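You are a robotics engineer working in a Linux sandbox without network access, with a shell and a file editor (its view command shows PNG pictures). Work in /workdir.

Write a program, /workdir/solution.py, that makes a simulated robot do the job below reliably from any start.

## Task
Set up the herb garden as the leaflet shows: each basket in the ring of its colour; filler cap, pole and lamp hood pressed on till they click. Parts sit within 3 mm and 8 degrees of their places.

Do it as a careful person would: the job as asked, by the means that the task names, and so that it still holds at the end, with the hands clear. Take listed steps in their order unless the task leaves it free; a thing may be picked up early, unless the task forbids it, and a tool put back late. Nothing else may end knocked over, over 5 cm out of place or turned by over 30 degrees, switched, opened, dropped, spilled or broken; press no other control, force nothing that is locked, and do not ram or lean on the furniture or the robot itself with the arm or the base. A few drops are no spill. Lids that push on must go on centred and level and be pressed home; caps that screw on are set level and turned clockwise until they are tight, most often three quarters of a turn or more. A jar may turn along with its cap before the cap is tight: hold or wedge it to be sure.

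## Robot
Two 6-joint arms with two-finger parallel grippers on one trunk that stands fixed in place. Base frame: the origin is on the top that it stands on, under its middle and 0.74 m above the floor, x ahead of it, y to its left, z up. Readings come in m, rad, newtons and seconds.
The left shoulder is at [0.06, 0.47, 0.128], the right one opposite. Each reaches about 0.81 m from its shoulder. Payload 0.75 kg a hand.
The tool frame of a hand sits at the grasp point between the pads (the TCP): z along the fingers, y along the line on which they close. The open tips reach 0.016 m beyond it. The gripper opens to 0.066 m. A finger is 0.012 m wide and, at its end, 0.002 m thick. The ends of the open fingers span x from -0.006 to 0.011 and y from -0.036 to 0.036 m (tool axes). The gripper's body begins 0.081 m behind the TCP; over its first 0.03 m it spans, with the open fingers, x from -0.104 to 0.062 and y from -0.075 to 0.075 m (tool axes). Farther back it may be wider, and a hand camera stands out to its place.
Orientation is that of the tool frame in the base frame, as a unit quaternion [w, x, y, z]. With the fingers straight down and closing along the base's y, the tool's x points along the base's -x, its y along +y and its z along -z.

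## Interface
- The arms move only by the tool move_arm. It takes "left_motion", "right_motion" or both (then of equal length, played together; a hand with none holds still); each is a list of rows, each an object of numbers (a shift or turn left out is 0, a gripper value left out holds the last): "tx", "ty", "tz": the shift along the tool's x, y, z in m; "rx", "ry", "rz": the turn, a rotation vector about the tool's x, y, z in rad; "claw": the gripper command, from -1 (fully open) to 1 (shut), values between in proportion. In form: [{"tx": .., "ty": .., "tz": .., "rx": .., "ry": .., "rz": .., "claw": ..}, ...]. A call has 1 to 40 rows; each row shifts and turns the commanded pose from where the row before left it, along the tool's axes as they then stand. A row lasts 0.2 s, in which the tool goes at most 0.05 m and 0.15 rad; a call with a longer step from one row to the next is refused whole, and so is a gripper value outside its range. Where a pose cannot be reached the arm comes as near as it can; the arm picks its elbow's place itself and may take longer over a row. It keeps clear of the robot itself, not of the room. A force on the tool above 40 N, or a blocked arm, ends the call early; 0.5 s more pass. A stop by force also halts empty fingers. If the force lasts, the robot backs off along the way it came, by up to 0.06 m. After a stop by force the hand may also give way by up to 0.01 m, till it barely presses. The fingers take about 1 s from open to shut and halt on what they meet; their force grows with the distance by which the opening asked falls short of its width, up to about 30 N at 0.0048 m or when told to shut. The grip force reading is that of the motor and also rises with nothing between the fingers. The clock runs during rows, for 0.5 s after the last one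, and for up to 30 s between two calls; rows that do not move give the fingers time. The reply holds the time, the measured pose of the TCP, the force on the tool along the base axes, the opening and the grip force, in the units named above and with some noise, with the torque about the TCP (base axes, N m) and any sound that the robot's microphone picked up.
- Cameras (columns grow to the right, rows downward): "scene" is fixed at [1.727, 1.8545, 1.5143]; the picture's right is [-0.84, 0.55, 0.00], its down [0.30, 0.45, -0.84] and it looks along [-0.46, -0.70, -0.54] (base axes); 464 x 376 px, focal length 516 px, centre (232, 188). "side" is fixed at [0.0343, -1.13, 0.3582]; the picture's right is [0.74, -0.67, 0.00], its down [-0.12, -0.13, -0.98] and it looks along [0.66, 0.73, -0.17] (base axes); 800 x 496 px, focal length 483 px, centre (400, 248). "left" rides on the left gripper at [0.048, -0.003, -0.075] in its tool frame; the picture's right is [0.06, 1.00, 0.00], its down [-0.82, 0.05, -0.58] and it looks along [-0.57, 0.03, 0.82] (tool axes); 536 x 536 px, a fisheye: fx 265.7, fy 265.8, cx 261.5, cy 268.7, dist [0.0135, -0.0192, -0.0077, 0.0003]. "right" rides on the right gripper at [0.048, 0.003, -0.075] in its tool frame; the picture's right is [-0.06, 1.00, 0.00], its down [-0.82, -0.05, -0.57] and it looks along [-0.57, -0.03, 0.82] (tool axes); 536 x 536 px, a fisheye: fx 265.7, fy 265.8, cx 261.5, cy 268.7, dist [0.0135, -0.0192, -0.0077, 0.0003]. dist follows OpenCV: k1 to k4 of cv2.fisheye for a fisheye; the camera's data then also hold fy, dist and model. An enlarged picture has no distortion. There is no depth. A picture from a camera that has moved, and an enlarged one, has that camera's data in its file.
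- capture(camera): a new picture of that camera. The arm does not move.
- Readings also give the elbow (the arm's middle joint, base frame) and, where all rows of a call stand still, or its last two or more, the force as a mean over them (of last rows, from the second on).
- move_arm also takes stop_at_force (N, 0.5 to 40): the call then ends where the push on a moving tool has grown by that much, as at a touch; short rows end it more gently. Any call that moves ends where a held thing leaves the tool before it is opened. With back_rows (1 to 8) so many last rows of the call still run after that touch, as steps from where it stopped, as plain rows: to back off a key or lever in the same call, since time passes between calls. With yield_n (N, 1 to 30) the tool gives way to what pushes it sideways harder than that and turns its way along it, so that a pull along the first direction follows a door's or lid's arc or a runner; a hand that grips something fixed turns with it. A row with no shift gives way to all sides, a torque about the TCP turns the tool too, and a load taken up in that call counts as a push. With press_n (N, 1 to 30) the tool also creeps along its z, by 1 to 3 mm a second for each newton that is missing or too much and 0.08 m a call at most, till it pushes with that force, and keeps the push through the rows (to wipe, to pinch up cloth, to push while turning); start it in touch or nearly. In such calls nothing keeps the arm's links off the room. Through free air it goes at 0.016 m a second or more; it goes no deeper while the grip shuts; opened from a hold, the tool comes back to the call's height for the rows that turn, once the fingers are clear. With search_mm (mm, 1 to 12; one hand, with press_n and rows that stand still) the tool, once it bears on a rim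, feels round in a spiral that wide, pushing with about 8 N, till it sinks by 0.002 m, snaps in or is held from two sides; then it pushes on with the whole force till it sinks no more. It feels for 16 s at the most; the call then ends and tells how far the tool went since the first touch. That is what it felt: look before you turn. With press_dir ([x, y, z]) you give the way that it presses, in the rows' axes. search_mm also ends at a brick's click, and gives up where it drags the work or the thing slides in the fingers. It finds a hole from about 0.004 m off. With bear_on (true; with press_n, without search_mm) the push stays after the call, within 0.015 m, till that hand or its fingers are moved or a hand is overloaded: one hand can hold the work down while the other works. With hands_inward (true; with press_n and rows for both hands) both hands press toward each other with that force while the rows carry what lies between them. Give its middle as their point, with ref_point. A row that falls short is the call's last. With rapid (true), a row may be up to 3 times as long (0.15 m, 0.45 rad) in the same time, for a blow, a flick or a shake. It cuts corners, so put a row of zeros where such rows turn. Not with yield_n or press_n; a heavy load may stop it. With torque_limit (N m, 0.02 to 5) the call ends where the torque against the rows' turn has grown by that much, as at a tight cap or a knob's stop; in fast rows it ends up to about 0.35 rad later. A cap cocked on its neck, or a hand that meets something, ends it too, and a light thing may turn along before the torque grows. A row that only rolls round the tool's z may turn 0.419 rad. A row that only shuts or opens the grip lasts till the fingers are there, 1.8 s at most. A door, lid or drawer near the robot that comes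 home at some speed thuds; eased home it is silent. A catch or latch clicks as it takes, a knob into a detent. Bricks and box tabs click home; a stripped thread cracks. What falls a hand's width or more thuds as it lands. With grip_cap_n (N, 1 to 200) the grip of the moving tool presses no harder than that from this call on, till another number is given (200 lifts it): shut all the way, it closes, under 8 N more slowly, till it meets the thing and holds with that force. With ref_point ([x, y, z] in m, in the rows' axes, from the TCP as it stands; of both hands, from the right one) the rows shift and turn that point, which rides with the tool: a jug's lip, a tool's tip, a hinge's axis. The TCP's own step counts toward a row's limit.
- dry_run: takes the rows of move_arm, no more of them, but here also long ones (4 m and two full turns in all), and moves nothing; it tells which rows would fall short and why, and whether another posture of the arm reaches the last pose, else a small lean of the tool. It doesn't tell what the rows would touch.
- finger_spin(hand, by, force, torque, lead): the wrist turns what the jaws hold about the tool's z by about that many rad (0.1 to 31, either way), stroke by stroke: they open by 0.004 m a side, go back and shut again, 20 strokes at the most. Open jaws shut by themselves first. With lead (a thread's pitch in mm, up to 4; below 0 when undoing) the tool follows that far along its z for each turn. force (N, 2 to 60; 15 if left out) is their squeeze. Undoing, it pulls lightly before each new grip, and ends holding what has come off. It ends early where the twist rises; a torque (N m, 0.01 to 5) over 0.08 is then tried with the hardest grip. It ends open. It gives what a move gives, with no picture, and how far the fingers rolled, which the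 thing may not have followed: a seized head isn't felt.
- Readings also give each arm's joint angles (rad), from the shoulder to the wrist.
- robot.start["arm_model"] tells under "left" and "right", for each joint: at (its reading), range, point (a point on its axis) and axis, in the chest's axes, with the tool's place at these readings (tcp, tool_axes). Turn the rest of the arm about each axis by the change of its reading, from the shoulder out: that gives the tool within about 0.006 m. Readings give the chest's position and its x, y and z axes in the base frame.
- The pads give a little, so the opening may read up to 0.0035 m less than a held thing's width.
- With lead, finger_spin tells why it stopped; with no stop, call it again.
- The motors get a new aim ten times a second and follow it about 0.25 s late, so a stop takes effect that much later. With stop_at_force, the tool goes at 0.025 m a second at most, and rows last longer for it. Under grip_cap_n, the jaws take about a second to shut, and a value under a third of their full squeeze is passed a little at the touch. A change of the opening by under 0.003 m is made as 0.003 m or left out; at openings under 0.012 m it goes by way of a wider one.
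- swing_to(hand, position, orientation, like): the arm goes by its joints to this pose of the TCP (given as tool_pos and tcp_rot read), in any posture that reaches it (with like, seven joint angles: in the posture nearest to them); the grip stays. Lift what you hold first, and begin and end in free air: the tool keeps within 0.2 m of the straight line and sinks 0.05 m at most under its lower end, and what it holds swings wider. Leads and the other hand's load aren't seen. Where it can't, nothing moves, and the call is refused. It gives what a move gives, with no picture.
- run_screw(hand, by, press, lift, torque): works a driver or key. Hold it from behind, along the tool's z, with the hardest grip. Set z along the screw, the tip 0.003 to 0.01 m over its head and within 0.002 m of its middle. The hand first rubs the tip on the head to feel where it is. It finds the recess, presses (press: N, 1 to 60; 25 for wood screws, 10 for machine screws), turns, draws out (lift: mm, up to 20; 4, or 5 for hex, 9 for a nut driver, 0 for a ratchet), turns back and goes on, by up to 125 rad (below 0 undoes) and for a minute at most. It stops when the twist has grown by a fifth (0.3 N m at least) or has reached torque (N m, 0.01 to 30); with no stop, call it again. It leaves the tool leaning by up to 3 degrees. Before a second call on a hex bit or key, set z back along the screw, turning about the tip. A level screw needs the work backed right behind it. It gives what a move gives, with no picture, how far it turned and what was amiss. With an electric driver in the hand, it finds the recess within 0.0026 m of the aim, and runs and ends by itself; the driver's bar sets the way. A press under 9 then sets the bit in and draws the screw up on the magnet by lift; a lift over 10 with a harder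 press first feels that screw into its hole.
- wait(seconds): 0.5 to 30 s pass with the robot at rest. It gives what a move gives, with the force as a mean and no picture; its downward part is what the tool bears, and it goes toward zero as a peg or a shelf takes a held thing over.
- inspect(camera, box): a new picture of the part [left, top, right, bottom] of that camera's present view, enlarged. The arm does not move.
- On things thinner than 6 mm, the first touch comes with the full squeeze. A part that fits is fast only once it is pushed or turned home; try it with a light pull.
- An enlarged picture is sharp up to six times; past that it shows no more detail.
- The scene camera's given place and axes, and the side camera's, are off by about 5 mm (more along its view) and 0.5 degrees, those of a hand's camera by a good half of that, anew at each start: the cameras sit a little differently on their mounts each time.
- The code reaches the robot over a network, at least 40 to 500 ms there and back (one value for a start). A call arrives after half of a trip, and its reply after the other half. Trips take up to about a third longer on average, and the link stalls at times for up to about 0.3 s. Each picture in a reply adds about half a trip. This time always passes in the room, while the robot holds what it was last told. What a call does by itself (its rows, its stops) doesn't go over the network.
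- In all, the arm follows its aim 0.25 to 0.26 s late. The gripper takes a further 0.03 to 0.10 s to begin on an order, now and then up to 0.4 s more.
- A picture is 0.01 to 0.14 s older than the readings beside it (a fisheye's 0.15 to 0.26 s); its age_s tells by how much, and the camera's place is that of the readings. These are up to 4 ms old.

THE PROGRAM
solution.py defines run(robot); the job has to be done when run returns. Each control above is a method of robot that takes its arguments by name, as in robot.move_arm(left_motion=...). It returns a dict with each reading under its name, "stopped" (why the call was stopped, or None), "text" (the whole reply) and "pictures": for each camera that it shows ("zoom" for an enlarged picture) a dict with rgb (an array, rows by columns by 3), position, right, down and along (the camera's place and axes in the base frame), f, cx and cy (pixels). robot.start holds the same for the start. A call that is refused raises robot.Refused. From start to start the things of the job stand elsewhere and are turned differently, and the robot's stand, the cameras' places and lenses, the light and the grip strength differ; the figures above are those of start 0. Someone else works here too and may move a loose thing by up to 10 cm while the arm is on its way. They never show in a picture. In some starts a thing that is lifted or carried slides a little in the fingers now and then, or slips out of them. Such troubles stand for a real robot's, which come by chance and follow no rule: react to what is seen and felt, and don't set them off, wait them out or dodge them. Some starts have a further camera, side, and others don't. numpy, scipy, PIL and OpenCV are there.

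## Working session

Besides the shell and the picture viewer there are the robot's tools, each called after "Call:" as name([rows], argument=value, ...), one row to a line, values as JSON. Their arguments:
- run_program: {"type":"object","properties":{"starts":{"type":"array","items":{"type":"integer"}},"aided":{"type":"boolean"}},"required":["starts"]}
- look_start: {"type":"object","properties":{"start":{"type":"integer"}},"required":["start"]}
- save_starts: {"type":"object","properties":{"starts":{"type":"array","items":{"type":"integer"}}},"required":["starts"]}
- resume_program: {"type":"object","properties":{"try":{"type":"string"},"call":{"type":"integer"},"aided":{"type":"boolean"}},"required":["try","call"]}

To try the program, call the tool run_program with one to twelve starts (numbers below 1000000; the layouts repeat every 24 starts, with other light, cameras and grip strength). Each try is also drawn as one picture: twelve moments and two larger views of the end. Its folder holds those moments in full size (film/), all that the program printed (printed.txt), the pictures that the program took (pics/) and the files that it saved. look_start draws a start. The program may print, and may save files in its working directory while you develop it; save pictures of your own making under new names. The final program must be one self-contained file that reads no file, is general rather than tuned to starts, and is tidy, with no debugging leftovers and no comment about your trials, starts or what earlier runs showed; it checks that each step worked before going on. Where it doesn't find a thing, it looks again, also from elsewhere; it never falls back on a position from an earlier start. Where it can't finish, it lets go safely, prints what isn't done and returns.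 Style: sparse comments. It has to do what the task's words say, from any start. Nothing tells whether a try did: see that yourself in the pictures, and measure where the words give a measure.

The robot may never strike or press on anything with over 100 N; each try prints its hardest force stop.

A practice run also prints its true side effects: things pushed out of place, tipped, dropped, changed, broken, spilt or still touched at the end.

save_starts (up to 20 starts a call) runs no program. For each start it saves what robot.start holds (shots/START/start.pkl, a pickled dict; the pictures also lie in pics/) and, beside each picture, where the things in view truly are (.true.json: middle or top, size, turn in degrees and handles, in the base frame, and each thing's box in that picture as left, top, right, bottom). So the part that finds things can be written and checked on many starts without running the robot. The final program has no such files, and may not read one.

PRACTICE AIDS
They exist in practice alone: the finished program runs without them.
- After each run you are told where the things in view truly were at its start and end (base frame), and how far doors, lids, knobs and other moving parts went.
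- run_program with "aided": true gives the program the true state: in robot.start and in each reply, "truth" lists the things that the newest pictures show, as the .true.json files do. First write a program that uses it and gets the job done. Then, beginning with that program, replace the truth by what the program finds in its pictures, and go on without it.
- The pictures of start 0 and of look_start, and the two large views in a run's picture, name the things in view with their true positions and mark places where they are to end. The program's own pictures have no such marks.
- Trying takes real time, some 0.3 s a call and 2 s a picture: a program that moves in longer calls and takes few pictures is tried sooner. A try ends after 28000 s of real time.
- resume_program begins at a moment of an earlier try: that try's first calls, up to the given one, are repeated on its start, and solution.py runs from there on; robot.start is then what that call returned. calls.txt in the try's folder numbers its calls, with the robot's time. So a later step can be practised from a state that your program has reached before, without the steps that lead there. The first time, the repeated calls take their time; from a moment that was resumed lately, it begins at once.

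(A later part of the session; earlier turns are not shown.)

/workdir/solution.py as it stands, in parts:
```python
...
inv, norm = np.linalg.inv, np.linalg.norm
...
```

Call:
run_program(starts=[100,101,102,103,104,105,106,107,108,109,110,111], aided=false)

```text
start 100: the program ran to its end; ended at 1316 s after 869 calls; force stops 0; side effects: none; picture: runs/026_start100/film.png
truly, at the start (base frame, m): herb garden tank middle [0.493, 0.112, 0.038], turned 101.0 degrees; water pump middle [0.536, 0.472, 0.025], turned 87.0 degrees; grow deck middle [0.41, -0.211, 0.018], turned 85.0 degrees; green seed basket middle [0.614, -0.228, 0.026], turned 85.0 degrees; peat cone middle [0.609, -0.285, 0.029], turned 85.0 degrees; sprouting dome middle [0.591, 0.312, 0.021], turned 11.0 degrees; yellow seed basket middle [0.535, -0.279, 0.026], turned 85.0 degrees; peat cone middle [0.57, -0.226, 0.029], turned 180.0 degrees; sprouting dome middle [0.607, 0.399, 0.021], turned 87.0 degrees; red seed basket middle [0.605, -0.343, 0.026], turned 85.0 degrees; peat cone middle [0.53, -0.337, 0.029], turned 85.0 degrees; sprouting dome middle [0.623, 0.477, 0.021], turned -8.0 degrees; purple seed basket middle [0.648, -0.1, 0.026], turned 32.0 degrees; peat cone middle [0.505, -0.212, 0.029], turned -28.0 degrees; sprouting dome middle [0.529, 0.327, 0.021], turned 87.0 degrees; blue seed basket middle [0.581, -0.105, 0.026], turned -4.0 degrees
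truly, at the end (base frame, m): herb garden tank middle [0.438, 0.154, 0.038], turned -1.0 degrees; water pump middle [0.438, 0.14, 0.025], turned -1.0 degrees; grow deck middle [0.439, 0.141, 0.081], turned -1.0 degrees; green seed basket middle [0.348, 0.113, 0.067], turned -163.0 degrees; peat cone middle [0.528, 0.111, 0.073], turned 119.0 degrees; sprouting dome middle [0.347, 0.113, 0.096], turned -16.0 degrees; yellow seed basket middle [0.439, 0.112, 0.067], turned 94.0 degrees; peat cone middle [0.395, 0.171, 0.073], turned -148.0 degrees; sprouting dome middle [0.484, 0.171, 0.096], turned 43.0 degrees; red seed basket middle [0.528, 0.112, 0.067], turned 64.0 degrees; peat cone middle [0.348, 0.113, 0.073], turned 126.0 degrees; sprouting dome middle [0.394, 0.172, 0.096], turned -55.0 degrees; purple seed basket middle [0.394, 0.171, 0.067], turned 72.0 degrees; peat cone middle [0.439, 0.111, 0.073], turned -19.0 degrees; sprouting dome middle [0.439, 0.112, 0.096], turned 52.0 degrees; blue seed basket middle [0.484, 0.171, 0.067], turned 55.0 degrees
Trying again: the tank is not where it was.
Trying again: the lamp hood is not where it was.
The herb garden is set up; filler cap, pole and lamp hood have clicked.

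start 101: the program ran to its end; ended at 1064 s after 857 calls; force stops 0; side effects: none; picture: runs/026_start101/film.png
truly, at the start (base frame, m): herb garden tank middle [0.478, 0.076, 0.038], turned -8.0 degrees; water pump middle [0.527, 0.431, 0.025], turned 93.0 degrees; grow deck middle [0.405, -0.235, 0.018], turned 95.0 degrees; green seed basket middle [0.61, -0.219, 0.026], turned 95.0 degrees; peat cone middle [0.614, -0.277, 0.029], turned 95.0 degrees; sprouting dome middle [0.621, 0.303, 0.021], turned 179.0 degrees; yellow seed basket middle [0.512, -0.285, 0.026], turned -82.0 degrees; peat cone middle [0.636, -0.164, 0.029], turned -126.0 degrees; sprouting dome middle [0.606, 0.366, 0.021], turned 93.0 degrees; red seed basket middle [0.619, -0.335, 0.026], turned 95.0 degrees; peat cone middle [0.544, -0.341, 0.029], turned 95.0 degrees; sprouting dome middle [0.602, 0.44, 0.021], turned 93.0 degrees; purple seed basket middle [0.601, -0.103, 0.026], turned 95.0 degrees; peat cone middle [0.535, -0.225, 0.029], turned 95.0 degrees; sprouting dome middle [0.536, 0.286, 0.021], turned 93.0 degrees; blue seed basket middle [0.561, -0.162, 0.026], turned -173.0 degrees
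truly, at the end (base frame, m): herb garden tank middle [0.44, 0.149, 0.038], turned 0.0 degrees; water pump middle [0.44, 0.135, 0.025], turned 0.0 degrees; grow deck middle [0.441, 0.135, 0.081], turned 0.0 degrees; green seed basket middle [0.351, 0.107, 0.067], turned 145.0 degrees; peat cone middle [0.486, 0.165, 0.073], turned 121.0 degrees; sprouting dome middle [0.397, 0.166, 0.096], turned 137.0 degrees; yellow seed basket middle [0.441, 0.108, 0.067], turned -23.0 degrees; peat cone middle [0.531, 0.107, 0.073], turned -112.0 degrees; sprouting dome middle [0.351, 0.108, 0.096], turned 87.0 degrees; red seed basket middle [0.531, 0.107, 0.067], turned 138.0 degrees; peat cone middle [0.397, 0.166, 0.073], turned 138.0 degrees; sprouting dome middle [0.487, 0.165, 0.096], turned 73.0 degrees; purple seed basket middle [0.396, 0.166, 0.067], turned 130.0 degrees; peat cone middle [0.351, 0.108, 0.073], turned 122.0 degrees; sprouting dome middle [0.443, 0.108, 0.096], turned 68.0 degrees; blue seed basket middle [0.486, 0.165, 0.067], turned -150.0 degrees
The herb garden is set up; filler cap, pole and lamp hood have clicked.

start 102: the program ran to its end; ended at 1092 s after 857 calls; force stops 0; side effects: none; picture: runs/026_start102/film.png
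truly, at the start (base frame, m): herb garden tank middle [0.523, 0.073, 0.038], turned -26.0 degrees; water pump middle [0.531, 0.445, 0.025], turned 86.0 degrees; grow deck middle [0.405, -0.225, 0.018], turned 90.0 degrees; green seed basket middle [0.61, -0.225, 0.026], turned 90.0 degrees; peat cone middle [0.56, -0.292, 0.029], turned 172.0 degrees; sprouting dome middle [0.595, 0.295, 0.021], turned 86.0 degrees; yellow seed basket middle [0.508, -0.297, 0.026], turned 0.0 degrees; peat cone middle [0.582, -0.159, 0.029], turned 58.0 degrees; sprouting dome middle [0.6, 0.37, 0.021], turned 86.0 degrees; red seed basket middle [0.61, -0.341, 0.026], turned 90.0 degrees; peat cone middle [0.502, -0.344, 0.029], turned 132.0 degrees; sprouting dome middle [0.591, 0.448, 0.021], turned -75.0 degrees; purple seed basket middle [0.61, -0.109, 0.026], turned 90.0 degrees; peat cone middle [0.501, -0.215, 0.029], turned -77.0 degrees; sprouting dome middle [0.52, 0.301, 0.021], turned 86.0 degrees; blue seed basket middle [0.535, -0.167, 0.026], turned 90.0 degrees
truly, at the end (base frame, m): herb garden tank middle [0.434, 0.147, 0.038], turned -1.0 degrees; water pump middle [0.434, 0.133, 0.025], turned -1.0 degrees; grow deck middle [0.434, 0.133, 0.081], turned -1.0 degrees; green seed basket middle [0.343, 0.106, 0.067], turned 116.0 degrees; peat cone middle [0.524, 0.104, 0.073], turned -159.0 degrees; sprouting dome middle [0.389, 0.165, 0.096], turned 67.0 degrees; yellow seed basket middle [0.434, 0.105, 0.067], turned 0.0 degrees; peat cone middle [0.479, 0.162, 0.073], turned 78.0 degrees; sprouting dome middle [0.524, 0.104, 0.096], turned 48.0 degrees; red seed basket middle [0.525, 0.104, 0.067], turned 114.0 degrees; peat cone middle [0.39, 0.164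, 0.073], turned -179.0 degrees; sprouting dome middle [0.434, 0.104, 0.096], turned -113.0 degrees; purple seed basket middle [0.39, 0.164, 0.067], turned 128.0 degrees; peat cone middle [0.434, 0.104, 0.073], turned -69.0 degrees; sprouting dome middle [0.343, 0.106, 0.096], turned 65.0 degrees; blue seed basket middle [0.48, 0.163, 0.067], turned 109.0 degrees
Trying again: the tank is not where it was.
The herb garden is set up; filler cap, pole and lamp hood have clicked.

start 103: the program ran to its end; ended at 1184 s after 808 calls; force stops 0; side effects: none; picture: runs/026_start103/film.png
truly, at the start (base frame, m): herb garden tank middle [0.483, 0.097, 0.038], turned 19.0 degrees; water pump middle [0.528, 0.456, 0.025], turned 95.0 degrees; grow deck middle [0.405, -0.225, 0.018], turned 90.0 degrees; green seed basket middle [0.61, -0.225, 0.026], turned 90.0 degrees; peat cone middle [0.498, -0.215, 0.029], turned -117.0 degrees; sprouting dome middle [0.616, 0.319, 0.021], turned 95.0 degrees; yellow seed basket middle [0.535, -0.283, 0.026], turned 90.0 degrees; peat cone middle [0.61, -0.167, 0.029], turned 90.0 degrees; sprouting dome middle [0.609, 0.394, 0.021], turned 95.0 degrees; red seed basket middle [0.631, -0.313, 0.026], turned -102.0 degrees; peat cone middle [0.535, -0.341, 0.029], turned 90.0 degrees; sprouting dome middle [0.602, 0.468, 0.021], turned 95.0 degrees; purple seed basket middle [0.61, -0.109, 0.026], turned 90.0 degrees; peat cone middle [0.535, -0.225, 0.029], turned 90.0 degrees; sprouting dome middle [0.541, 0.312, 0.021], turned 95.0 degrees; blue seed basket middle [0.535, -0.167, 0.026], turned 90.0 degrees
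truly, at the end (base frame, m): herb garden tank middle [0.437, 0.145, 0.038], turned -2.0 degrees; water pump middle [0.436, 0.131, 0.025], turned -2.0 degrees; grow deck middle [0.437, 0.133, 0.081], turned -2.0 degrees; green seed basket middle [0.347, 0.107, 0.067], turned 140.0 degrees; peat cone middle [0.436, 0.104, 0.073], turned -92.0 degrees; sprouting dome middle [0.395, 0.164, 0.096], turned 60.0 degrees; yellow seed basket middle [0.436, 0.104, 0.067], turned 88.0 degrees; peat cone middle [0.525, 0.101, 0.073], turned 99.0 degrees; sprouting dome middle [0.347, 0.107, 0.096], turned 78.0 degrees; red seed basket middle [0.526, 0.101, 0.067], turned -32.0 degrees; peat cone middle [0.393, 0.164, 0.073], turned 116.0 degrees; sprouting dome middle [0.525, 0.102, 0.096], turned 49.0 degrees; purple seed basket middle [0.393, 0.163, 0.067], turned 142.0 degrees; peat cone middle [0.347, 0.107, 0.073], turned 101.0 degrees; sprouting dome middle [0.436, 0.105, 0.096], turned 76.0 degrees; blue seed basket middle [0.482, 0.162, 0.067], turned 77.0 degrees
The herb garden is set up; filler cap, pole and lamp hood have clicked.

start 104: the program ran to its end; ended at 1014 s after 847 calls; force stops 0; side effects: none; picture: runs/026_start104/film.png
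truly, at the start (base frame, m): herb garden tank middle [0.532, 0.076, 0.038], turned -160.0 degrees; water pump middle [0.523, 0.455, 0.025], turned 91.0 degrees; grow deck middle [0.416, -0.225, 0.018], turned 92.0 degrees; green seed basket middle [0.621, -0.219, 0.026], turned 92.0 degrees; peat cone middle [0.602, -0.287, 0.029], turned -62.0 degrees; sprouting dome middle [0.601, 0.312, 0.021], turned 91.0 degrees; yellow seed basket middle [0.548, -0.279, 0.026], turned 92.0 degrees; peat cone middle [0.62, -0.161, 0.029], turned 92.0 degrees; sprouting dome middle [0.599, 0.387, 0.021], turned 91.0 degrees; red seed basket middle [0.625, -0.335, 0.026], turned 92.0 degrees; peat cone middle [0.511, -0.339, 0.029], turned 64.0 degrees; sprouting dome middle [0.597, 0.462, 0.021], turned 91.0 degrees; purple seed basket middle [0.618, -0.103, 0.026], turned 92.0 degrees; peat cone middle [0.546, -0.221, 0.029], turned 92.0 degrees; sprouting dome middle [0.526, 0.31, 0.021], turned 91.0 degrees; blue seed basket middle [0.545, -0.163, 0.026], turned 92.0 degrees
truly, at the end (base frame, m): herb garden tank middle [0.439, 0.154, 0.038], turned 0.0 degrees; water pump middle [0.44, 0.14, 0.025], turned 0.0 degrees; grow deck middle [0.44, 0.141, 0.081], turned -1.0 degrees; green seed basket middle [0.35, 0.113, 0.067], turned 173.0 degrees; peat cone middle [0.53, 0.112, 0.073], turned -35.0 degrees; sprouting dome middle [0.394, 0.171, 0.096], turned 66.0 degrees; yellow seed basket middle [0.44, 0.114, 0.067], turned 153.0 degrees; peat cone middle [0.349, 0.114, 0.073], turned 116.0 degrees; sprouting dome middle [0.349, 0.113, 0.096], turned 21.0 degrees; red seed basket middle [0.53, 0.112, 0.067], turned 104.0 degrees; peat cone middle [0.395, 0.171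, 0.073], turned 106.0 degrees; sprouting dome middle [0.439, 0.113, 0.096], turned 49.0 degrees; purple seed basket middle [0.395, 0.17, 0.067], turned -167.0 degrees; peat cone middle [0.44, 0.114, 0.073], turned 102.0 degrees; sprouting dome middle [0.485, 0.17, 0.096], turned 62.0 degrees; blue seed basket middle [0.485, 0.17, 0.067], turned 62.0 degrees
The herb garden is set up; filler cap, pole and lamp hood have clicked.

start 105: the program ran to its end; ended at 1295 s after 865 calls; force stops 0; side effects: none; picture: runs/026_start105/film.png
truly, at the start (base frame, m): herb garden tank middle [0.516, 0.115, 0.038], turned 104.0 degrees; water pump middle [0.509, 0.469, 0.025], turned -3.0 degrees; grow deck middle [0.416, -0.21, 0.018], turned 87.0 degrees; green seed basket middle [0.621, -0.22, 0.026], turned 87.0 degrees; peat cone middle [0.618, -0.278, 0.029], turned 87.0 degrees; sprouting dome middle [0.62, 0.32, 0.021], turned 82.0 degrees; yellow seed basket middle [0.543, -0.275, 0.026], turned 87.0 degrees; peat cone middle [0.58, -0.11, 0.029], turned 175.0 degrees; sprouting dome middle [0.619, 0.385, 0.021], turned 78.0 degrees; red seed basket middle [0.615, -0.336, 0.026], turned 87.0 degrees; peat cone middle [0.54, -0.332, 0.029], turned 87.0 degrees; sprouting dome middle [0.613, 0.482, 0.021], turned 86.0 degrees; purple seed basket middle [0.627, -0.104, 0.026], turned 87.0 degrees; peat cone middle [0.546, -0.217, 0.029], turned 87.0 degrees; sprouting dome middle [0.528, 0.338, 0.021], turned 86.0 degrees; blue seed basket middle [0.549, -0.159, 0.026], turned 87.0 degrees
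truly, at the end (base frame, m): herb garden tank middle [0.429, 0.145, 0.038], turned -1.0 degrees; water pump middle [0.429, 0.131, 0.025], turned -1.0 degrees; grow deck middle [0.43, 0.131, 0.081], turned -1.0 degrees; green seed basket middle [0.339, 0.104, 0.067], turned 125.0 degrees; peat cone middle [0.519, 0.103, 0.073], turned 126.0 degrees; sprouting dome middle [0.384, 0.163, 0.096], turned 121.0 degrees; yellow seed basket middle [0.429, 0.103, 0.067], turned 86.0 degrees; peat cone middle [0.476, 0.16, 0.073], turned 179.0 degrees; sprouting dome middle [0.34, 0.105, 0.096], turned 82.0 degrees; red seed basket middle [0.519, 0.102, 0.067], turned 82.0 degrees; peat cone middle [0.339, 0.105, 0.073], turned 128.0 degrees; sprouting dome middle [0.475, 0.16, 0.096], turned 40.0 degrees; purple seed basket middle [0.385, 0.162, 0.067], turned -172.0 degrees; peat cone middle [0.429, 0.103, 0.073], turned 99.0 degrees; sprouting dome middle [0.429, 0.104, 0.096], turned 66.0 degrees; blue seed basket middle [0.475, 0.16, 0.067], turned 149.0 degrees
Trying again: the tank is not where it was.
Trying again: the dome has slipped.
The herb garden is set up; filler cap, pole and lamp hood have clicked.

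start 106: the program ran to its end; ended at 1012 s after 831 calls; force stops 0; side effects: none; picture: runs/026_start106/film.png
truly, at the start (base frame, m): herb garden tank middle [0.515, 0.109, 0.038], turned 88.0 degrees; water pump middle [0.543, 0.471, 0.025], turned 88.0 degrees; grow deck middle [0.405, -0.225, 0.018], turned 90.0 degrees; green seed basket middle [0.61, -0.225, 0.026], turned 90.0 degrees; peat cone middle [0.633, -0.262, 0.029], turned 104.0 degrees; sprouting dome middle [0.614, 0.324, 0.021], turned 88.0 degrees; yellow seed basket middle [0.535, -0.283, 0.026], turned 90.0 degrees; peat cone middle [0.61, -0.167, 0.029], turned 90.0 degrees; sprouting dome middle [0.616, 0.399, 0.021], turned 88.0 degrees; red seed basket middle [0.61, -0.341, 0.026], turned 90.0 degrees; peat cone middle [0.556, -0.332, 0.029], turned 175.0 degrees; sprouting dome middle [0.618, 0.474, 0.021], turned 88.0 degrees; purple seed basket middle [0.61, -0.109, 0.026], turned 90.0 degrees; peat cone middle [0.511, -0.232, 0.029], turned -73.0 degrees; sprouting dome middle [0.539, 0.326, 0.021], turned 88.0 degrees; blue seed basket middle [0.535, -0.167, 0.026], turned 90.0 degrees
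truly, at the end (base frame, m): herb garden tank middle [0.433, 0.154, 0.038], turned 0.0 degrees; water pump middle [0.433, 0.14, 0.025], turned 0.0 degrees; grow deck middle [0.434, 0.14, 0.081], turned 0.0 degrees; green seed basket middle [0.343, 0.113, 0.067], turned 161.0 degrees; peat cone middle [0.479, 0.17, 0.073], turned 125.0 degrees; sprouting dome middle [0.39, 0.17, 0.096], turned 60.0 degrees; yellow seed basket middle [0.434, 0.112, 0.067], turned -160.0 degrees; peat cone middle [0.434, 0.111, 0.073], turned 101.0 degrees; sprouting dome middle [0.344, 0.114, 0.096], turned 43.0 degrees; red seed basket middle [0.523, 0.112, 0.067], turned 150.0 degrees; peat cone middle [0.389, 0.17, 0.073], turned -142.0 degrees; sprouting dome middle [0.479, 0.17, 0.096], turned 47.0 degrees; purple seed basket middle [0.39, 0.17, 0.067], turned 159.0 degrees; peat cone middle [0.343, 0.112, 0.073], turned -37.0 degrees; sprouting dome middle [0.433, 0.112, 0.096], turned 70.0 degrees; blue seed basket middle [0.479, 0.17, 0.067], turned 93.0 degrees
Trying again: the tank is not where it was.
The herb garden is set up; filler cap, pole and lamp hood have clicked.

start 107: the program ran to its end; ended at 1104 s after 875 calls; force stops 0; side effects: none; picture: runs/026_start107/film.png
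truly, at the start (base frame, m): herb garden tank middle [0.475, 0.072, 0.038], turned 171.0 degrees; water pump middle [0.499, 0.486, 0.025], turned -162.0 degrees; grow deck middle [0.412, -0.217, 0.018], turned 90.0 degrees; green seed basket middle [0.617, -0.217, 0.026], turned 90.0 degrees; peat cone middle [0.617, -0.275, 0.029], turned 90.0 degrees; sprouting dome middle [0.604, 0.323, 0.021], turned 90.0 degrees; yellow seed basket middle [0.542, -0.275, 0.026], turned 90.0 degrees; peat cone middle [0.617, -0.159, 0.029], turned 90.0 degrees; sprouting dome middle [0.604, 0.398, 0.021], turned 90.0 degrees; red seed basket middle [0.617, -0.333, 0.026], turned 90.0 degrees; peat cone middle [0.542, -0.333, 0.029], turned 90.0 degrees; sprouting dome middle [0.603, 0.473, 0.021], turned 90.0 degrees; purple seed basket middle [0.617, -0.101, 0.026], turned 90.0 degrees; peat cone middle [0.542, -0.217, 0.029], turned 90.0 degrees; sprouting dome middle [0.529, 0.322, 0.021], turned 90.0 degrees; blue seed basket middle [0.542, -0.159, 0.026], turned 90.0 degrees
truly, at the end (base frame, m): herb garden tank middle [0.432, 0.151, 0.038], turned -1.0 degrees; water pump middle [0.432, 0.136, 0.025], turned -1.0 degrees; grow deck middle [0.433, 0.137, 0.081], turned -1.0 degrees; green seed basket middle [0.343, 0.111, 0.067], turned 131.0 degrees; peat cone middle [0.478, 0.166, 0.073], turned 121.0 degrees; sprouting dome middle [0.388, 0.167, 0.096], turned 62.0 degrees; yellow seed basket middle [0.432, 0.109, 0.067], turned 90.0 degrees; peat cone middle [0.343, 0.111, 0.073], turned 115.0 degrees; sprouting dome middle [0.342, 0.111, 0.096], turned 72.0 degrees; red seed basket middle [0.523, 0.107, 0.067], turned 149.0 degrees; peat cone middle [0.388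, 0.167, 0.073], turned 136.0 degrees; sprouting dome middle [0.477, 0.165, 0.096], turned 76.0 degrees; purple seed basket middle [0.388, 0.167, 0.067], turned 80.0 degrees; peat cone middle [0.433, 0.109, 0.073], turned 102.0 degrees; sprouting dome middle [0.432, 0.11, 0.096], turned 57.0 degrees; blue seed basket middle [0.477, 0.166, 0.067], turned 78.0 degrees
Trying again: the deck is not where it was.
The herb garden is set up; filler cap, pole and lamp hood have clicked.

start 108: the program ran to its end; ended at 1276 s after 821 calls; force stops 0; side effects: none; picture: runs/026_start108/film.png
truly, at the start (base frame, m): herb garden tank middle [0.526, 0.122, 0.038], turned -9.0 degrees; water pump middle [0.522, 0.456, 0.025], turned 93.0 degrees; grow deck middle [0.398, -0.235, 0.018], turned 94.0 degrees; green seed basket middle [0.603, -0.22, 0.026], turned 94.0 degrees; peat cone middle [0.59, -0.292, 0.029], turned 131.0 degrees; sprouting dome middle [0.606, 0.316, 0.021], turned 93.0 degrees; yellow seed basket middle [0.532, -0.284, 0.026], turned 94.0 degrees; peat cone middle [0.599, -0.163, 0.029], turned 94.0 degrees; sprouting dome middle [0.601, 0.391, 0.021], turned 93.0 degrees; red seed basket middle [0.611, -0.336, 0.026], turned 94.0 degrees; peat cone middle [0.536, -0.341, 0.029], turned 94.0 degrees; sprouting dome middle [0.585, 0.467, 0.021], turned 69.0 degrees; purple seed basket middle [0.595, -0.105, 0.026], turned 94.0 degrees; peat cone middle [0.528, -0.226, 0.029], turned 94.0 degrees; sprouting dome middle [0.531, 0.311, 0.021], turned 93.0 degrees; blue seed basket middle [0.524, -0.168, 0.026], turned 94.0 degrees
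truly, at the end (base frame, m): herb garden tank middle [0.434, 0.147, 0.038], turned -1.0 degrees; water pump middle [0.434, 0.133, 0.025], turned -1.0 degrees; grow deck middle [0.435, 0.134, 0.081], turned -1.0 degrees; green seed basket middle [0.344, 0.106, 0.067], turned 115.0 degrees; peat cone middle [0.391, 0.165, 0.073], turned 163.0 degrees; sprouting dome middle [0.526, 0.104, 0.096], turned 36.0 degrees; yellow seed basket middle [0.434, 0.105, 0.067], turned 107.0 degrees; peat cone middle [0.481, 0.162, 0.073], turned 129.0 degrees; sprouting dome middle [0.48, 0.163, 0.096], turned 52.0 degrees; red seed basket middle [0.525, 0.104, 0.067], turned 88.0 degrees; peat cone middle [0.433, 0.105, 0.073], turned 118.0 degrees; sprouting dome middle [0.435, 0.105, 0.096], turned 23.0 degrees; purple seed basket middle [0.391, 0.165, 0.067], turned 159.0 degrees; peat cone middle [0.344, 0.107, 0.073], turned 117.0 degrees; sprouting dome middle [0.392, 0.164, 0.096], turned 64.0 degrees; blue seed basket middle [0.481, 0.162, 0.067], turned 77.0 degrees
The herb garden is set up; filler cap, pole and lamp hood have clicked.

start 109: the program ran to its end; ended at 1047 s after 873 calls; force stops 0; side effects: none; picture: runs/026_start109/film.png
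truly, at the start (base frame, m): herb garden tank middle [0.519, 0.099, 0.038], turned 145.0 degrees; water pump middle [0.56, 0.473, 0.025], turned 66.0 degrees; grow deck middle [0.411, -0.225, 0.018], turned 90.0 degrees; green seed basket middle [0.616, -0.225, 0.026], turned 90.0 degrees; peat cone middle [0.616, -0.283, 0.029], turned 90.0 degrees; sprouting dome middle [0.606, 0.305, 0.021], turned 19.0 degrees; yellow seed basket middle [0.541, -0.283, 0.026], turned 90.0 degrees; peat cone middle [0.616, -0.167, 0.029], turned 90.0 degrees; sprouting dome middle [0.575, 0.37, 0.021], turned 96.0 degrees; red seed basket middle [0.616, -0.341, 0.026], turned 90.0 degrees; peat cone middle [0.541, -0.341, 0.029], turned 90.0 degrees; sprouting dome middle [0.618, 0.448, 0.021], turned 82.0 degrees; purple seed basket middle [0.616, -0.109, 0.026], turned 90.0 degrees; peat cone middle [0.506, -0.234, 0.029], turned 36.0 degrees; sprouting dome middle [0.524, 0.309, 0.021], turned 82.0 degrees; blue seed basket middle [0.541, -0.167, 0.026], turned 90.0 degrees
truly, at the end (base frame, m): herb garden tank middle [0.436, 0.153, 0.038], turned -1.0 degrees; water pump middle [0.436, 0.139, 0.025], turned 179.0 degrees; grow deck middle [0.437, 0.14, 0.081], turned -1.0 degrees; green seed basket middle [0.345, 0.113, 0.067], turned 100.0 degrees; peat cone middle [0.526, 0.109, 0.073], turned 119.0 degrees; sprouting dome middle [0.392, 0.171, 0.096], turned -21.0 degrees; yellow seed basket middle [0.437, 0.112, 0.067], turned 105.0 degrees; peat cone middle [0.484, 0.167, 0.073], turned 102.0 degrees; sprouting dome middle [0.483, 0.168, 0.096], turned 61.0 degrees; red seed basket middle [0.527, 0.109, 0.067], turned 147.0 degrees; peat cone middle [0.393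, 0.172, 0.073], turned 123.0 degrees; sprouting dome middle [0.346, 0.113, 0.096], turned 45.0 degrees; purple seed basket middle [0.392, 0.171, 0.067], turned 164.0 degrees; peat cone middle [0.345, 0.113, 0.073], turned 80.0 degrees; sprouting dome middle [0.437, 0.112, 0.096], turned 53.0 degrees; blue seed basket middle [0.483, 0.168, 0.067], turned 150.0 degrees
Trying again: the tank is not where it was.
Trying again: the pole is not where it was.
The herb garden is set up; filler cap, pole and lamp hood have clicked.

start 110: the program ran to its end; ended at 1045 s after 847 calls; force stops 0; side effects: none; picture: runs/026_start110/film.png
truly, at the start (base frame, m): herb garden tank middle [0.485, 0.064, 0.038], turned 160.0 degrees; water pump middle [0.543, 0.472, 0.025], turned 89.0 degrees; grow deck middle [0.418, -0.221, 0.018], turned 89.0 degrees; green seed basket middle [0.648, -0.239, 0.026], turned 30.0 degrees; peat cone middle [0.622, -0.283, 0.029], turned 89.0 degrees; sprouting dome middle [0.6, 0.302, 0.021], turned 85.0 degrees; yellow seed basket middle [0.547, -0.282, 0.026], turned 89.0 degrees; peat cone middle [0.649, -0.189, 0.029], turned -84.0 degrees; sprouting dome middle [0.608, 0.377, 0.021], turned 85.0 degrees; red seed basket middle [0.62, -0.341, 0.026], turned 89.0 degrees; peat cone middle [0.545, -0.34, 0.029], turned 89.0 degrees; sprouting dome middle [0.628, 0.436, 0.021], turned -97.0 degrees; purple seed basket middle [0.625, -0.109, 0.026], turned 89.0 degrees; peat cone middle [0.572, -0.223, 0.029], turned -121.0 degrees; sprouting dome middle [0.509, 0.302, 0.021], turned 53.0 degrees; blue seed basket middle [0.549, -0.166, 0.026], turned 89.0 degrees
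truly, at the end (base frame, m): herb garden tank middle [0.429, 0.153, 0.038], turned -1.0 degrees; water pump middle [0.429, 0.139, 0.025], turned -1.0 degrees; grow deck middle [0.43, 0.14, 0.081], turned -1.0 degrees; green seed basket middle [0.338, 0.115, 0.067], turned 45.0 degrees; peat cone middle [0.476, 0.169, 0.073], turned 118.0 degrees; sprouting dome middle [0.338, 0.115, 0.096], turned 76.0 degrees; yellow seed basket middle [0.429, 0.112, 0.067], turned 92.0 degrees; peat cone middle [0.519, 0.11, 0.073], turned -64.0 degrees; sprouting dome middle [0.476, 0.169, 0.096], turned 11.0 degrees; red seed basket middle [0.52, 0.11, 0.067], turned 129.0 degrees; peat cone middle [0.385, 0.17, 0.073], turned 134.0 degrees; sprouting dome middle [0.385, 0.17, 0.096], turned -135.0 degrees; purple seed basket middle [0.386, 0.171, 0.067], turned 92.0 degrees; peat cone middle [0.429, 0.112, 0.073], turned -100.0 degrees; sprouting dome middle [0.52, 0.111, 0.096], turned 28.0 degrees; blue seed basket middle [0.477, 0.17, 0.067], turned 110.0 degrees
The herb garden is set up; filler cap, pole and lamp hood have clicked.

start 111: the program ran to its end; ended at 1325 s after 826 calls; force stops 0; side effects: none; picture: runs/026_start111/film.png
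truly, at the start (base frame, m): herb garden tank middle [0.514, 0.101, 0.038], turned 96.0 degrees; water pump middle [0.484, 0.47, 0.025], turned -139.0 degrees; grow deck middle [0.415, -0.221, 0.018], turned 91.0 degrees; green seed basket middle [0.62, -0.216, 0.026], turned 91.0 degrees; peat cone middle [0.621, -0.274, 0.029], turned 91.0 degrees; sprouting dome middle [0.592, 0.303, 0.021], turned 91.0 degrees; yellow seed basket middle [0.546, -0.276, 0.026], turned 91.0 degrees; peat cone middle [0.619, -0.158, 0.029], turned 91.0 degrees; sprouting dome middle [0.591, 0.378, 0.021], turned 91.0 degrees; red seed basket middle [0.623, -0.332, 0.026], turned 91.0 degrees; peat cone middle [0.548, -0.334, 0.029], turned 91.0 degrees; sprouting dome middle [0.59, 0.453, 0.021], turned 91.0 degrees; purple seed basket middle [0.645, -0.082, 0.026], turned 18.0 degrees; peat cone middle [0.545, -0.218, 0.029], turned 91.0 degrees; sprouting dome middle [0.528, 0.305, 0.021], turned -162.0 degrees; blue seed basket middle [0.544, -0.16, 0.026], turned 91.0 degrees
truly, at the end (base frame, m): herb garden tank middle [0.43, 0.152, 0.038], turned -1.0 degrees; water pump middle [0.43, 0.138, 0.025], turned 179.0 degrees; grow deck middle [0.431, 0.139, 0.081], turned -1.0 degrees; green seed basket middle [0.34, 0.112, 0.067], turned 87.0 degrees; peat cone middle [0.521, 0.108, 0.073], turned 117.0 degrees; sprouting dome middle [0.386, 0.17, 0.096], turned 67.0 degrees; yellow seed basket middle [0.431, 0.111, 0.067], turned 108.0 degrees; peat cone middle [0.339, 0.113, 0.073], turned 115.0 degrees; sprouting dome middle [0.34, 0.113, 0.096], turned 82.0 degrees; red seed basket middle [0.521, 0.108, 0.067], turned 88.0 degrees; peat cone middle [0.388, 0.17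, 0.073], turned 133.0 degrees; sprouting dome middle [0.521, 0.109, 0.096], turned 48.0 degrees; purple seed basket middle [0.387, 0.169, 0.067], turned 86.0 degrees; peat cone middle [0.43, 0.11, 0.073], turned 105.0 degrees; sprouting dome middle [0.431, 0.11, 0.096], turned -177.0 degrees; blue seed basket middle [0.477, 0.167, 0.067], turned 62.0 degrees
The herb garden is set up; filler cap, pole and lamp hood have clicked.
```

```bash
cd /workdir && ls runs/026_start100 && grep -l "truly" -r runs/026_start100 | head; python3 - <<'E'
import glob,cv2,numpy as np
ims=[]
for s in range(100,112):
    f=sorted(glob.glob(f'/workdir/runs/026_start{s}/pics/*_left.png'))[-1]
    im=cv2.imread(f)[::-1,::-1][170:470,118:418];im=cv2.resize(im,(500,500),interpolation=cv2.INTER_CUBIC).copy()
    cv2.putText(im,str(s),(4,24),0,.9,(0,255,255),2);ims.append(im)
cv2.imwrite('/tmp/end.png',np.vstack([np.hstack(ims[i:i+4]) for i in (0,4,8)]))
E
```

```text
calls.txt
film
film.png
pics
printed.txt
solution.py
```

View /tmp/end.png

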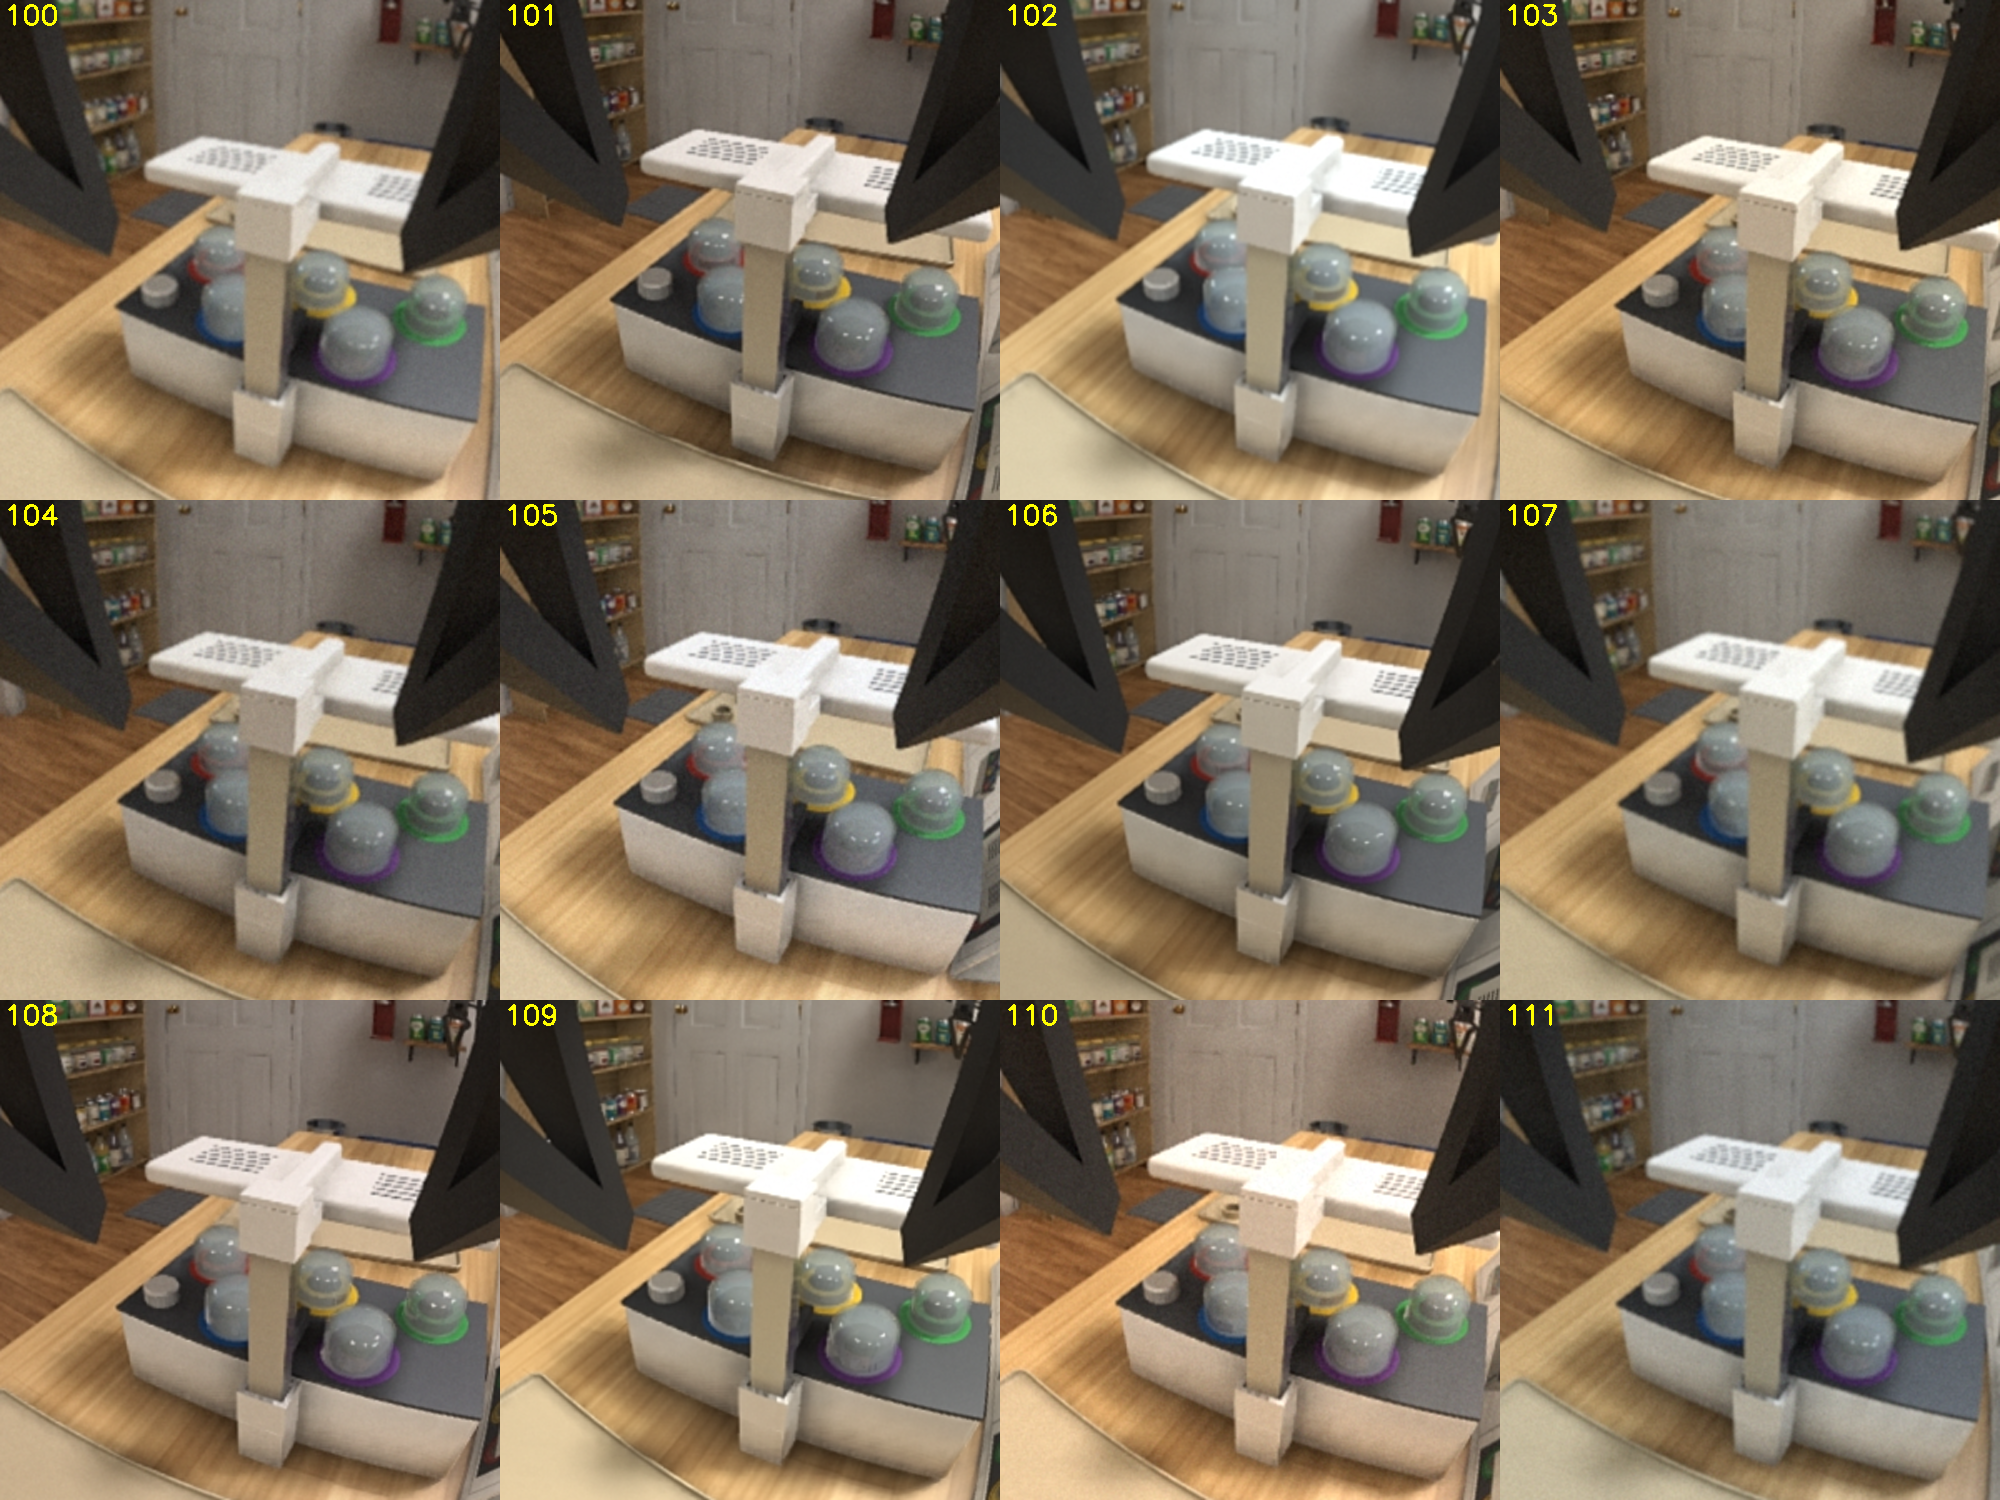

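View /workdir/runs/026_start109/film.png

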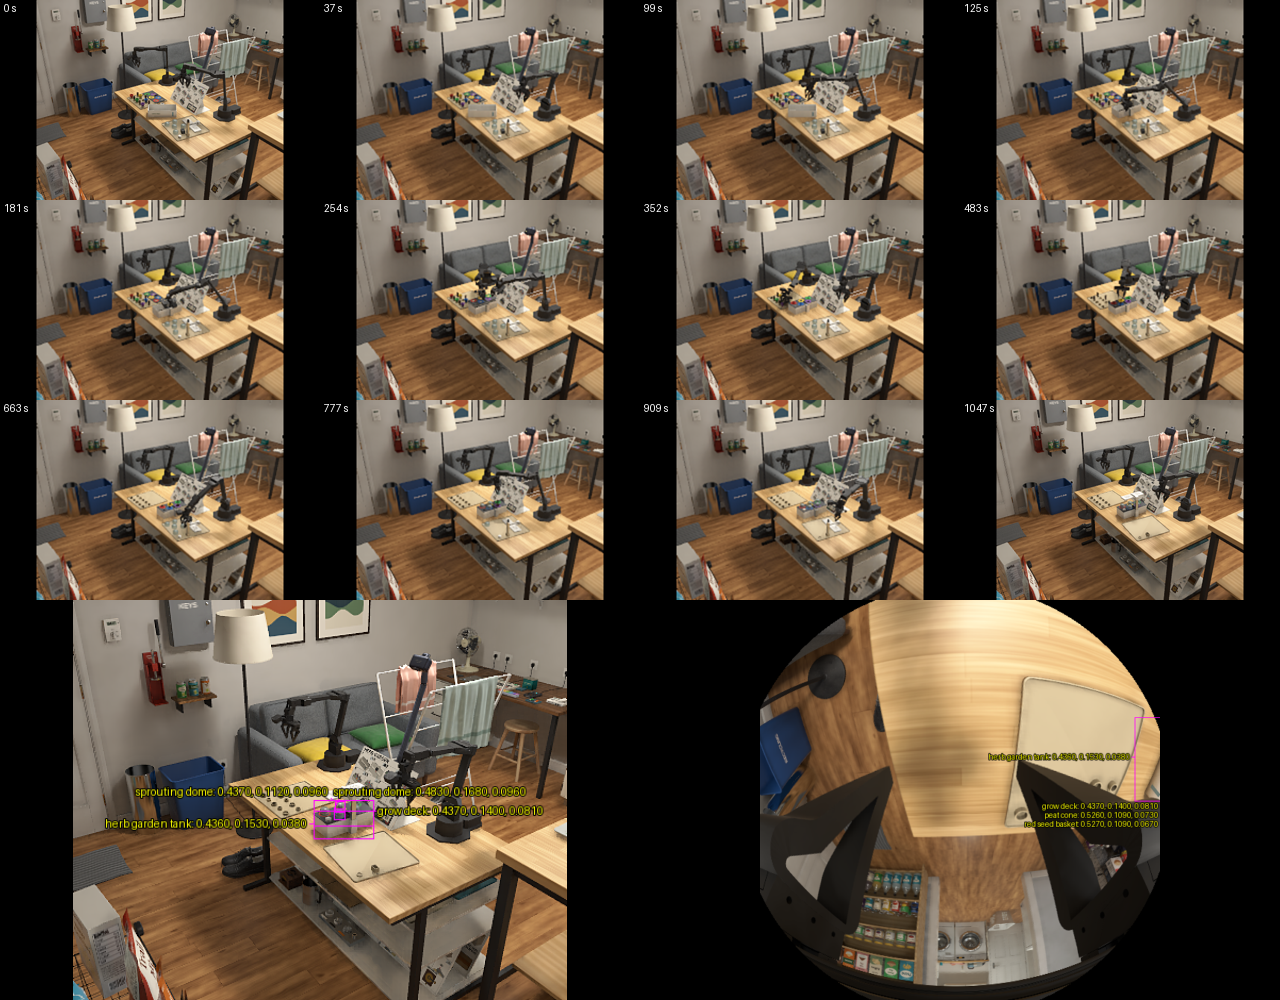

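```bash
cd /workdir && cat > meas.py <<'E'
"""true end places in mm (tank x y yaw | pump | deck | the others): offsets from their seats"""
import sys,numpy as np
R=np.array([(-90,-28.3),(0,-28.3),(90,-28.3),(-45,29.8),(45,29.8)])
for l in sys.stdin:
    v=list(map(float,l.split()));s,t,yaw,P=v[0],np.array(v[1:3]),np.radians(v[3]),np.array(v[4:]).reshape(-1,2)
    pump,deck,rest=P[0],P[1],P[2:];B=rest[[0,3,6,9,12]]
    z=lambda a:a[:,0]+1j*a[:,1];yaw=np.angle((z(B-B.mean(0))*z(R-R.mean(0)).conj()).sum())
    M=np.array([[np.cos(yaw),-np.sin(yaw)],[np.sin(yaw),np.cos(yaw)]]);body=t+M@[0,-13.5];rings=deck+R@M.T
    d=lambda p:np.linalg.norm(rings-p,axis=1)
    f=lambda idx:max(d(rest[i]).min() for i in idx)
    print(int(s),'pump %.1f deck %.1f baskets %.1f cones %.1f domes %.1f'%(np.linalg.norm(pump-body),np.linalg.norm(deck-body),np.linalg.norm(B-rings,axis=1).max(),f([1,4,7,10]),f([2,5,8,11])),'distinct',len({d(rest[i]).argmin() for i in (1,4,7,10)}),len({d(rest[i]).argmin() for i in (2,5,8,11)}))
E
python3 meas.py <<'E'
100 438 154 -1 438 140 439 141 348 113 528 111 347 113 439 112 395 171 484 171 528 112 348 113 394 172 394 171 439 111 439 112 484 171
101 440 149 0 440 135 441 135 351 107 486 165 397 166 441 108 531 107 351 108 531 107 397 166 487 165 396 166 351 108 443 108 486 165
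102 434 147 -1 434 133 434 133 343 106 524 104 389 165 434 105 479 162 524 104 525 104 390 164 434 104 390 164 434 104 343 106 480 163
103 437 145 -2 436 131 437 133 347 107 436 104 395 164 436 104 525 101 347 107 526 101 393 164 525 102 393 163 347 107 436 105 482 162
104 439 154 0 440 140 440 141 350 113 530 112 394 171 440 114 349 114 349 113 530 112 395 171 439 113 395 170 440 114 485 170 485 170
105 429 145 -1 429 131 430 131 339 104 519 103 384 163 429 103 476 160 340 105 519 102 339 105 475 160 385 162 429 103 429 104 475 160
106 433 154 0 433 140 434 140 343 113 479 170 390 170 434 112 434 111 344 114 523 112 389 170 479 170 390 170 343 112 433 112 479 170
107 432 151 -1 432 136 433 137 343 111 478 166 388 167 432 109 343 111 342 111 523 107 388 167 477 165 388 167 433 109 432 110 477 166
108 434 147 -1 434 133 435 134 344 106 391 165 526 104 434 105 481 162 480 163 525 104 433 105 435 105 391 165 344 107 392 164 481 162
109 436 153 -1 436 139 437 140 345 113 526 109 392 171 437 112 484 167 483 168 527 109 393 172 346 113 392 171 345 113 437 112 483 168
110 429 153 -1 429 139 430 140 338 115 476 169 338 115 429 112 519 110 476 169 520 110 385 170 385 170 386 171 429 112 520 111 477 170
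111 430 152 -1 430 138 431 139 340 112 521 108 386 170 431 111 339 113 340 113 521 108 388 170 521 109 387 169 430 110 431 110 477 167
E
cat > ends.py <<'E'
import glob,cv2,sys,numpy as np
run,a=sys.argv[1],list(map(int,sys.argv[2:]))
for side,out,box in (('left','/tmp/end.png',np.s_[170:470,118:418]),('right','/tmp/cones.png',np.s_[190:450,138:398])):
    ims=[]
    for s in a:
        f=sorted(glob.glob(f'/workdir/runs/{run}_start{s}/pics/*_{side}.png'))[-1]
        im=cv2.resize(cv2.imread(f)[::-1,::-1][box],(420,420),interpolation=cv2.INTER_CUBIC).copy()
        cv2.putText(im,str(s),(4,24),0,.9,(0,255,255),2);ims.append(im)
    ims+=[0*ims[0]]*(-len(ims)%4)
    cv2.imwrite(out,np.vstack([np.hstack(ims[i:i+4]) for i in range(0,len(ims),4)]))
E
python3 ends.py 026 $(seq 100 111); md5sum solution.py
```

```text
100 pump 0.5 deck 1.2 baskets 0.9 cones 1.7 domes 1.9 distinct 4 4
101 pump 0.5 deck 1.1 baskets 1.3 cones 1.5 domes 2.4 distinct 4 4
102 pump 0.5 deck 0.5 baskets 1.4 cones 0.9 domes 1.7 distinct 4 4
103 pump 0.8 deck 1.5 baskets 1.2 cones 1.7 domes 2.2 distinct 4 4
104 pump 1.2 deck 1.2 baskets 1.3 cones 1.3 domes 1.1 distinct 4 4
105 pump 0.5 deck 1.3 baskets 0.8 cones 1.7 domes 2.1 distinct 4 4
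106 pump 0.5 deck 1.2 baskets 1.2 cones 0.9 domes 1.7 distinct 4 4
107 pump 1.5 deck 1.3 baskets 1.5 cones 0.9 domes 1.8 distinct 4 4
108 pump 0.6 deck 1.3 baskets 1.4 cones 1.7 domes 1.6 distinct 4 4
109 pump 0.6 deck 1.4 baskets 1.6 cones 2.2 domes 0.9 distinct 4 4
110 pump 0.6 deck 1.5 baskets 1.9 cones 1.3 domes 1.9 distinct 4 4
111 pump 0.6 deck 1.4 baskets 1.0 cones 1.4 domes 0.9 distinct 4 4
d55fc63ce568830d34c40102d549e73f  solution.py
```

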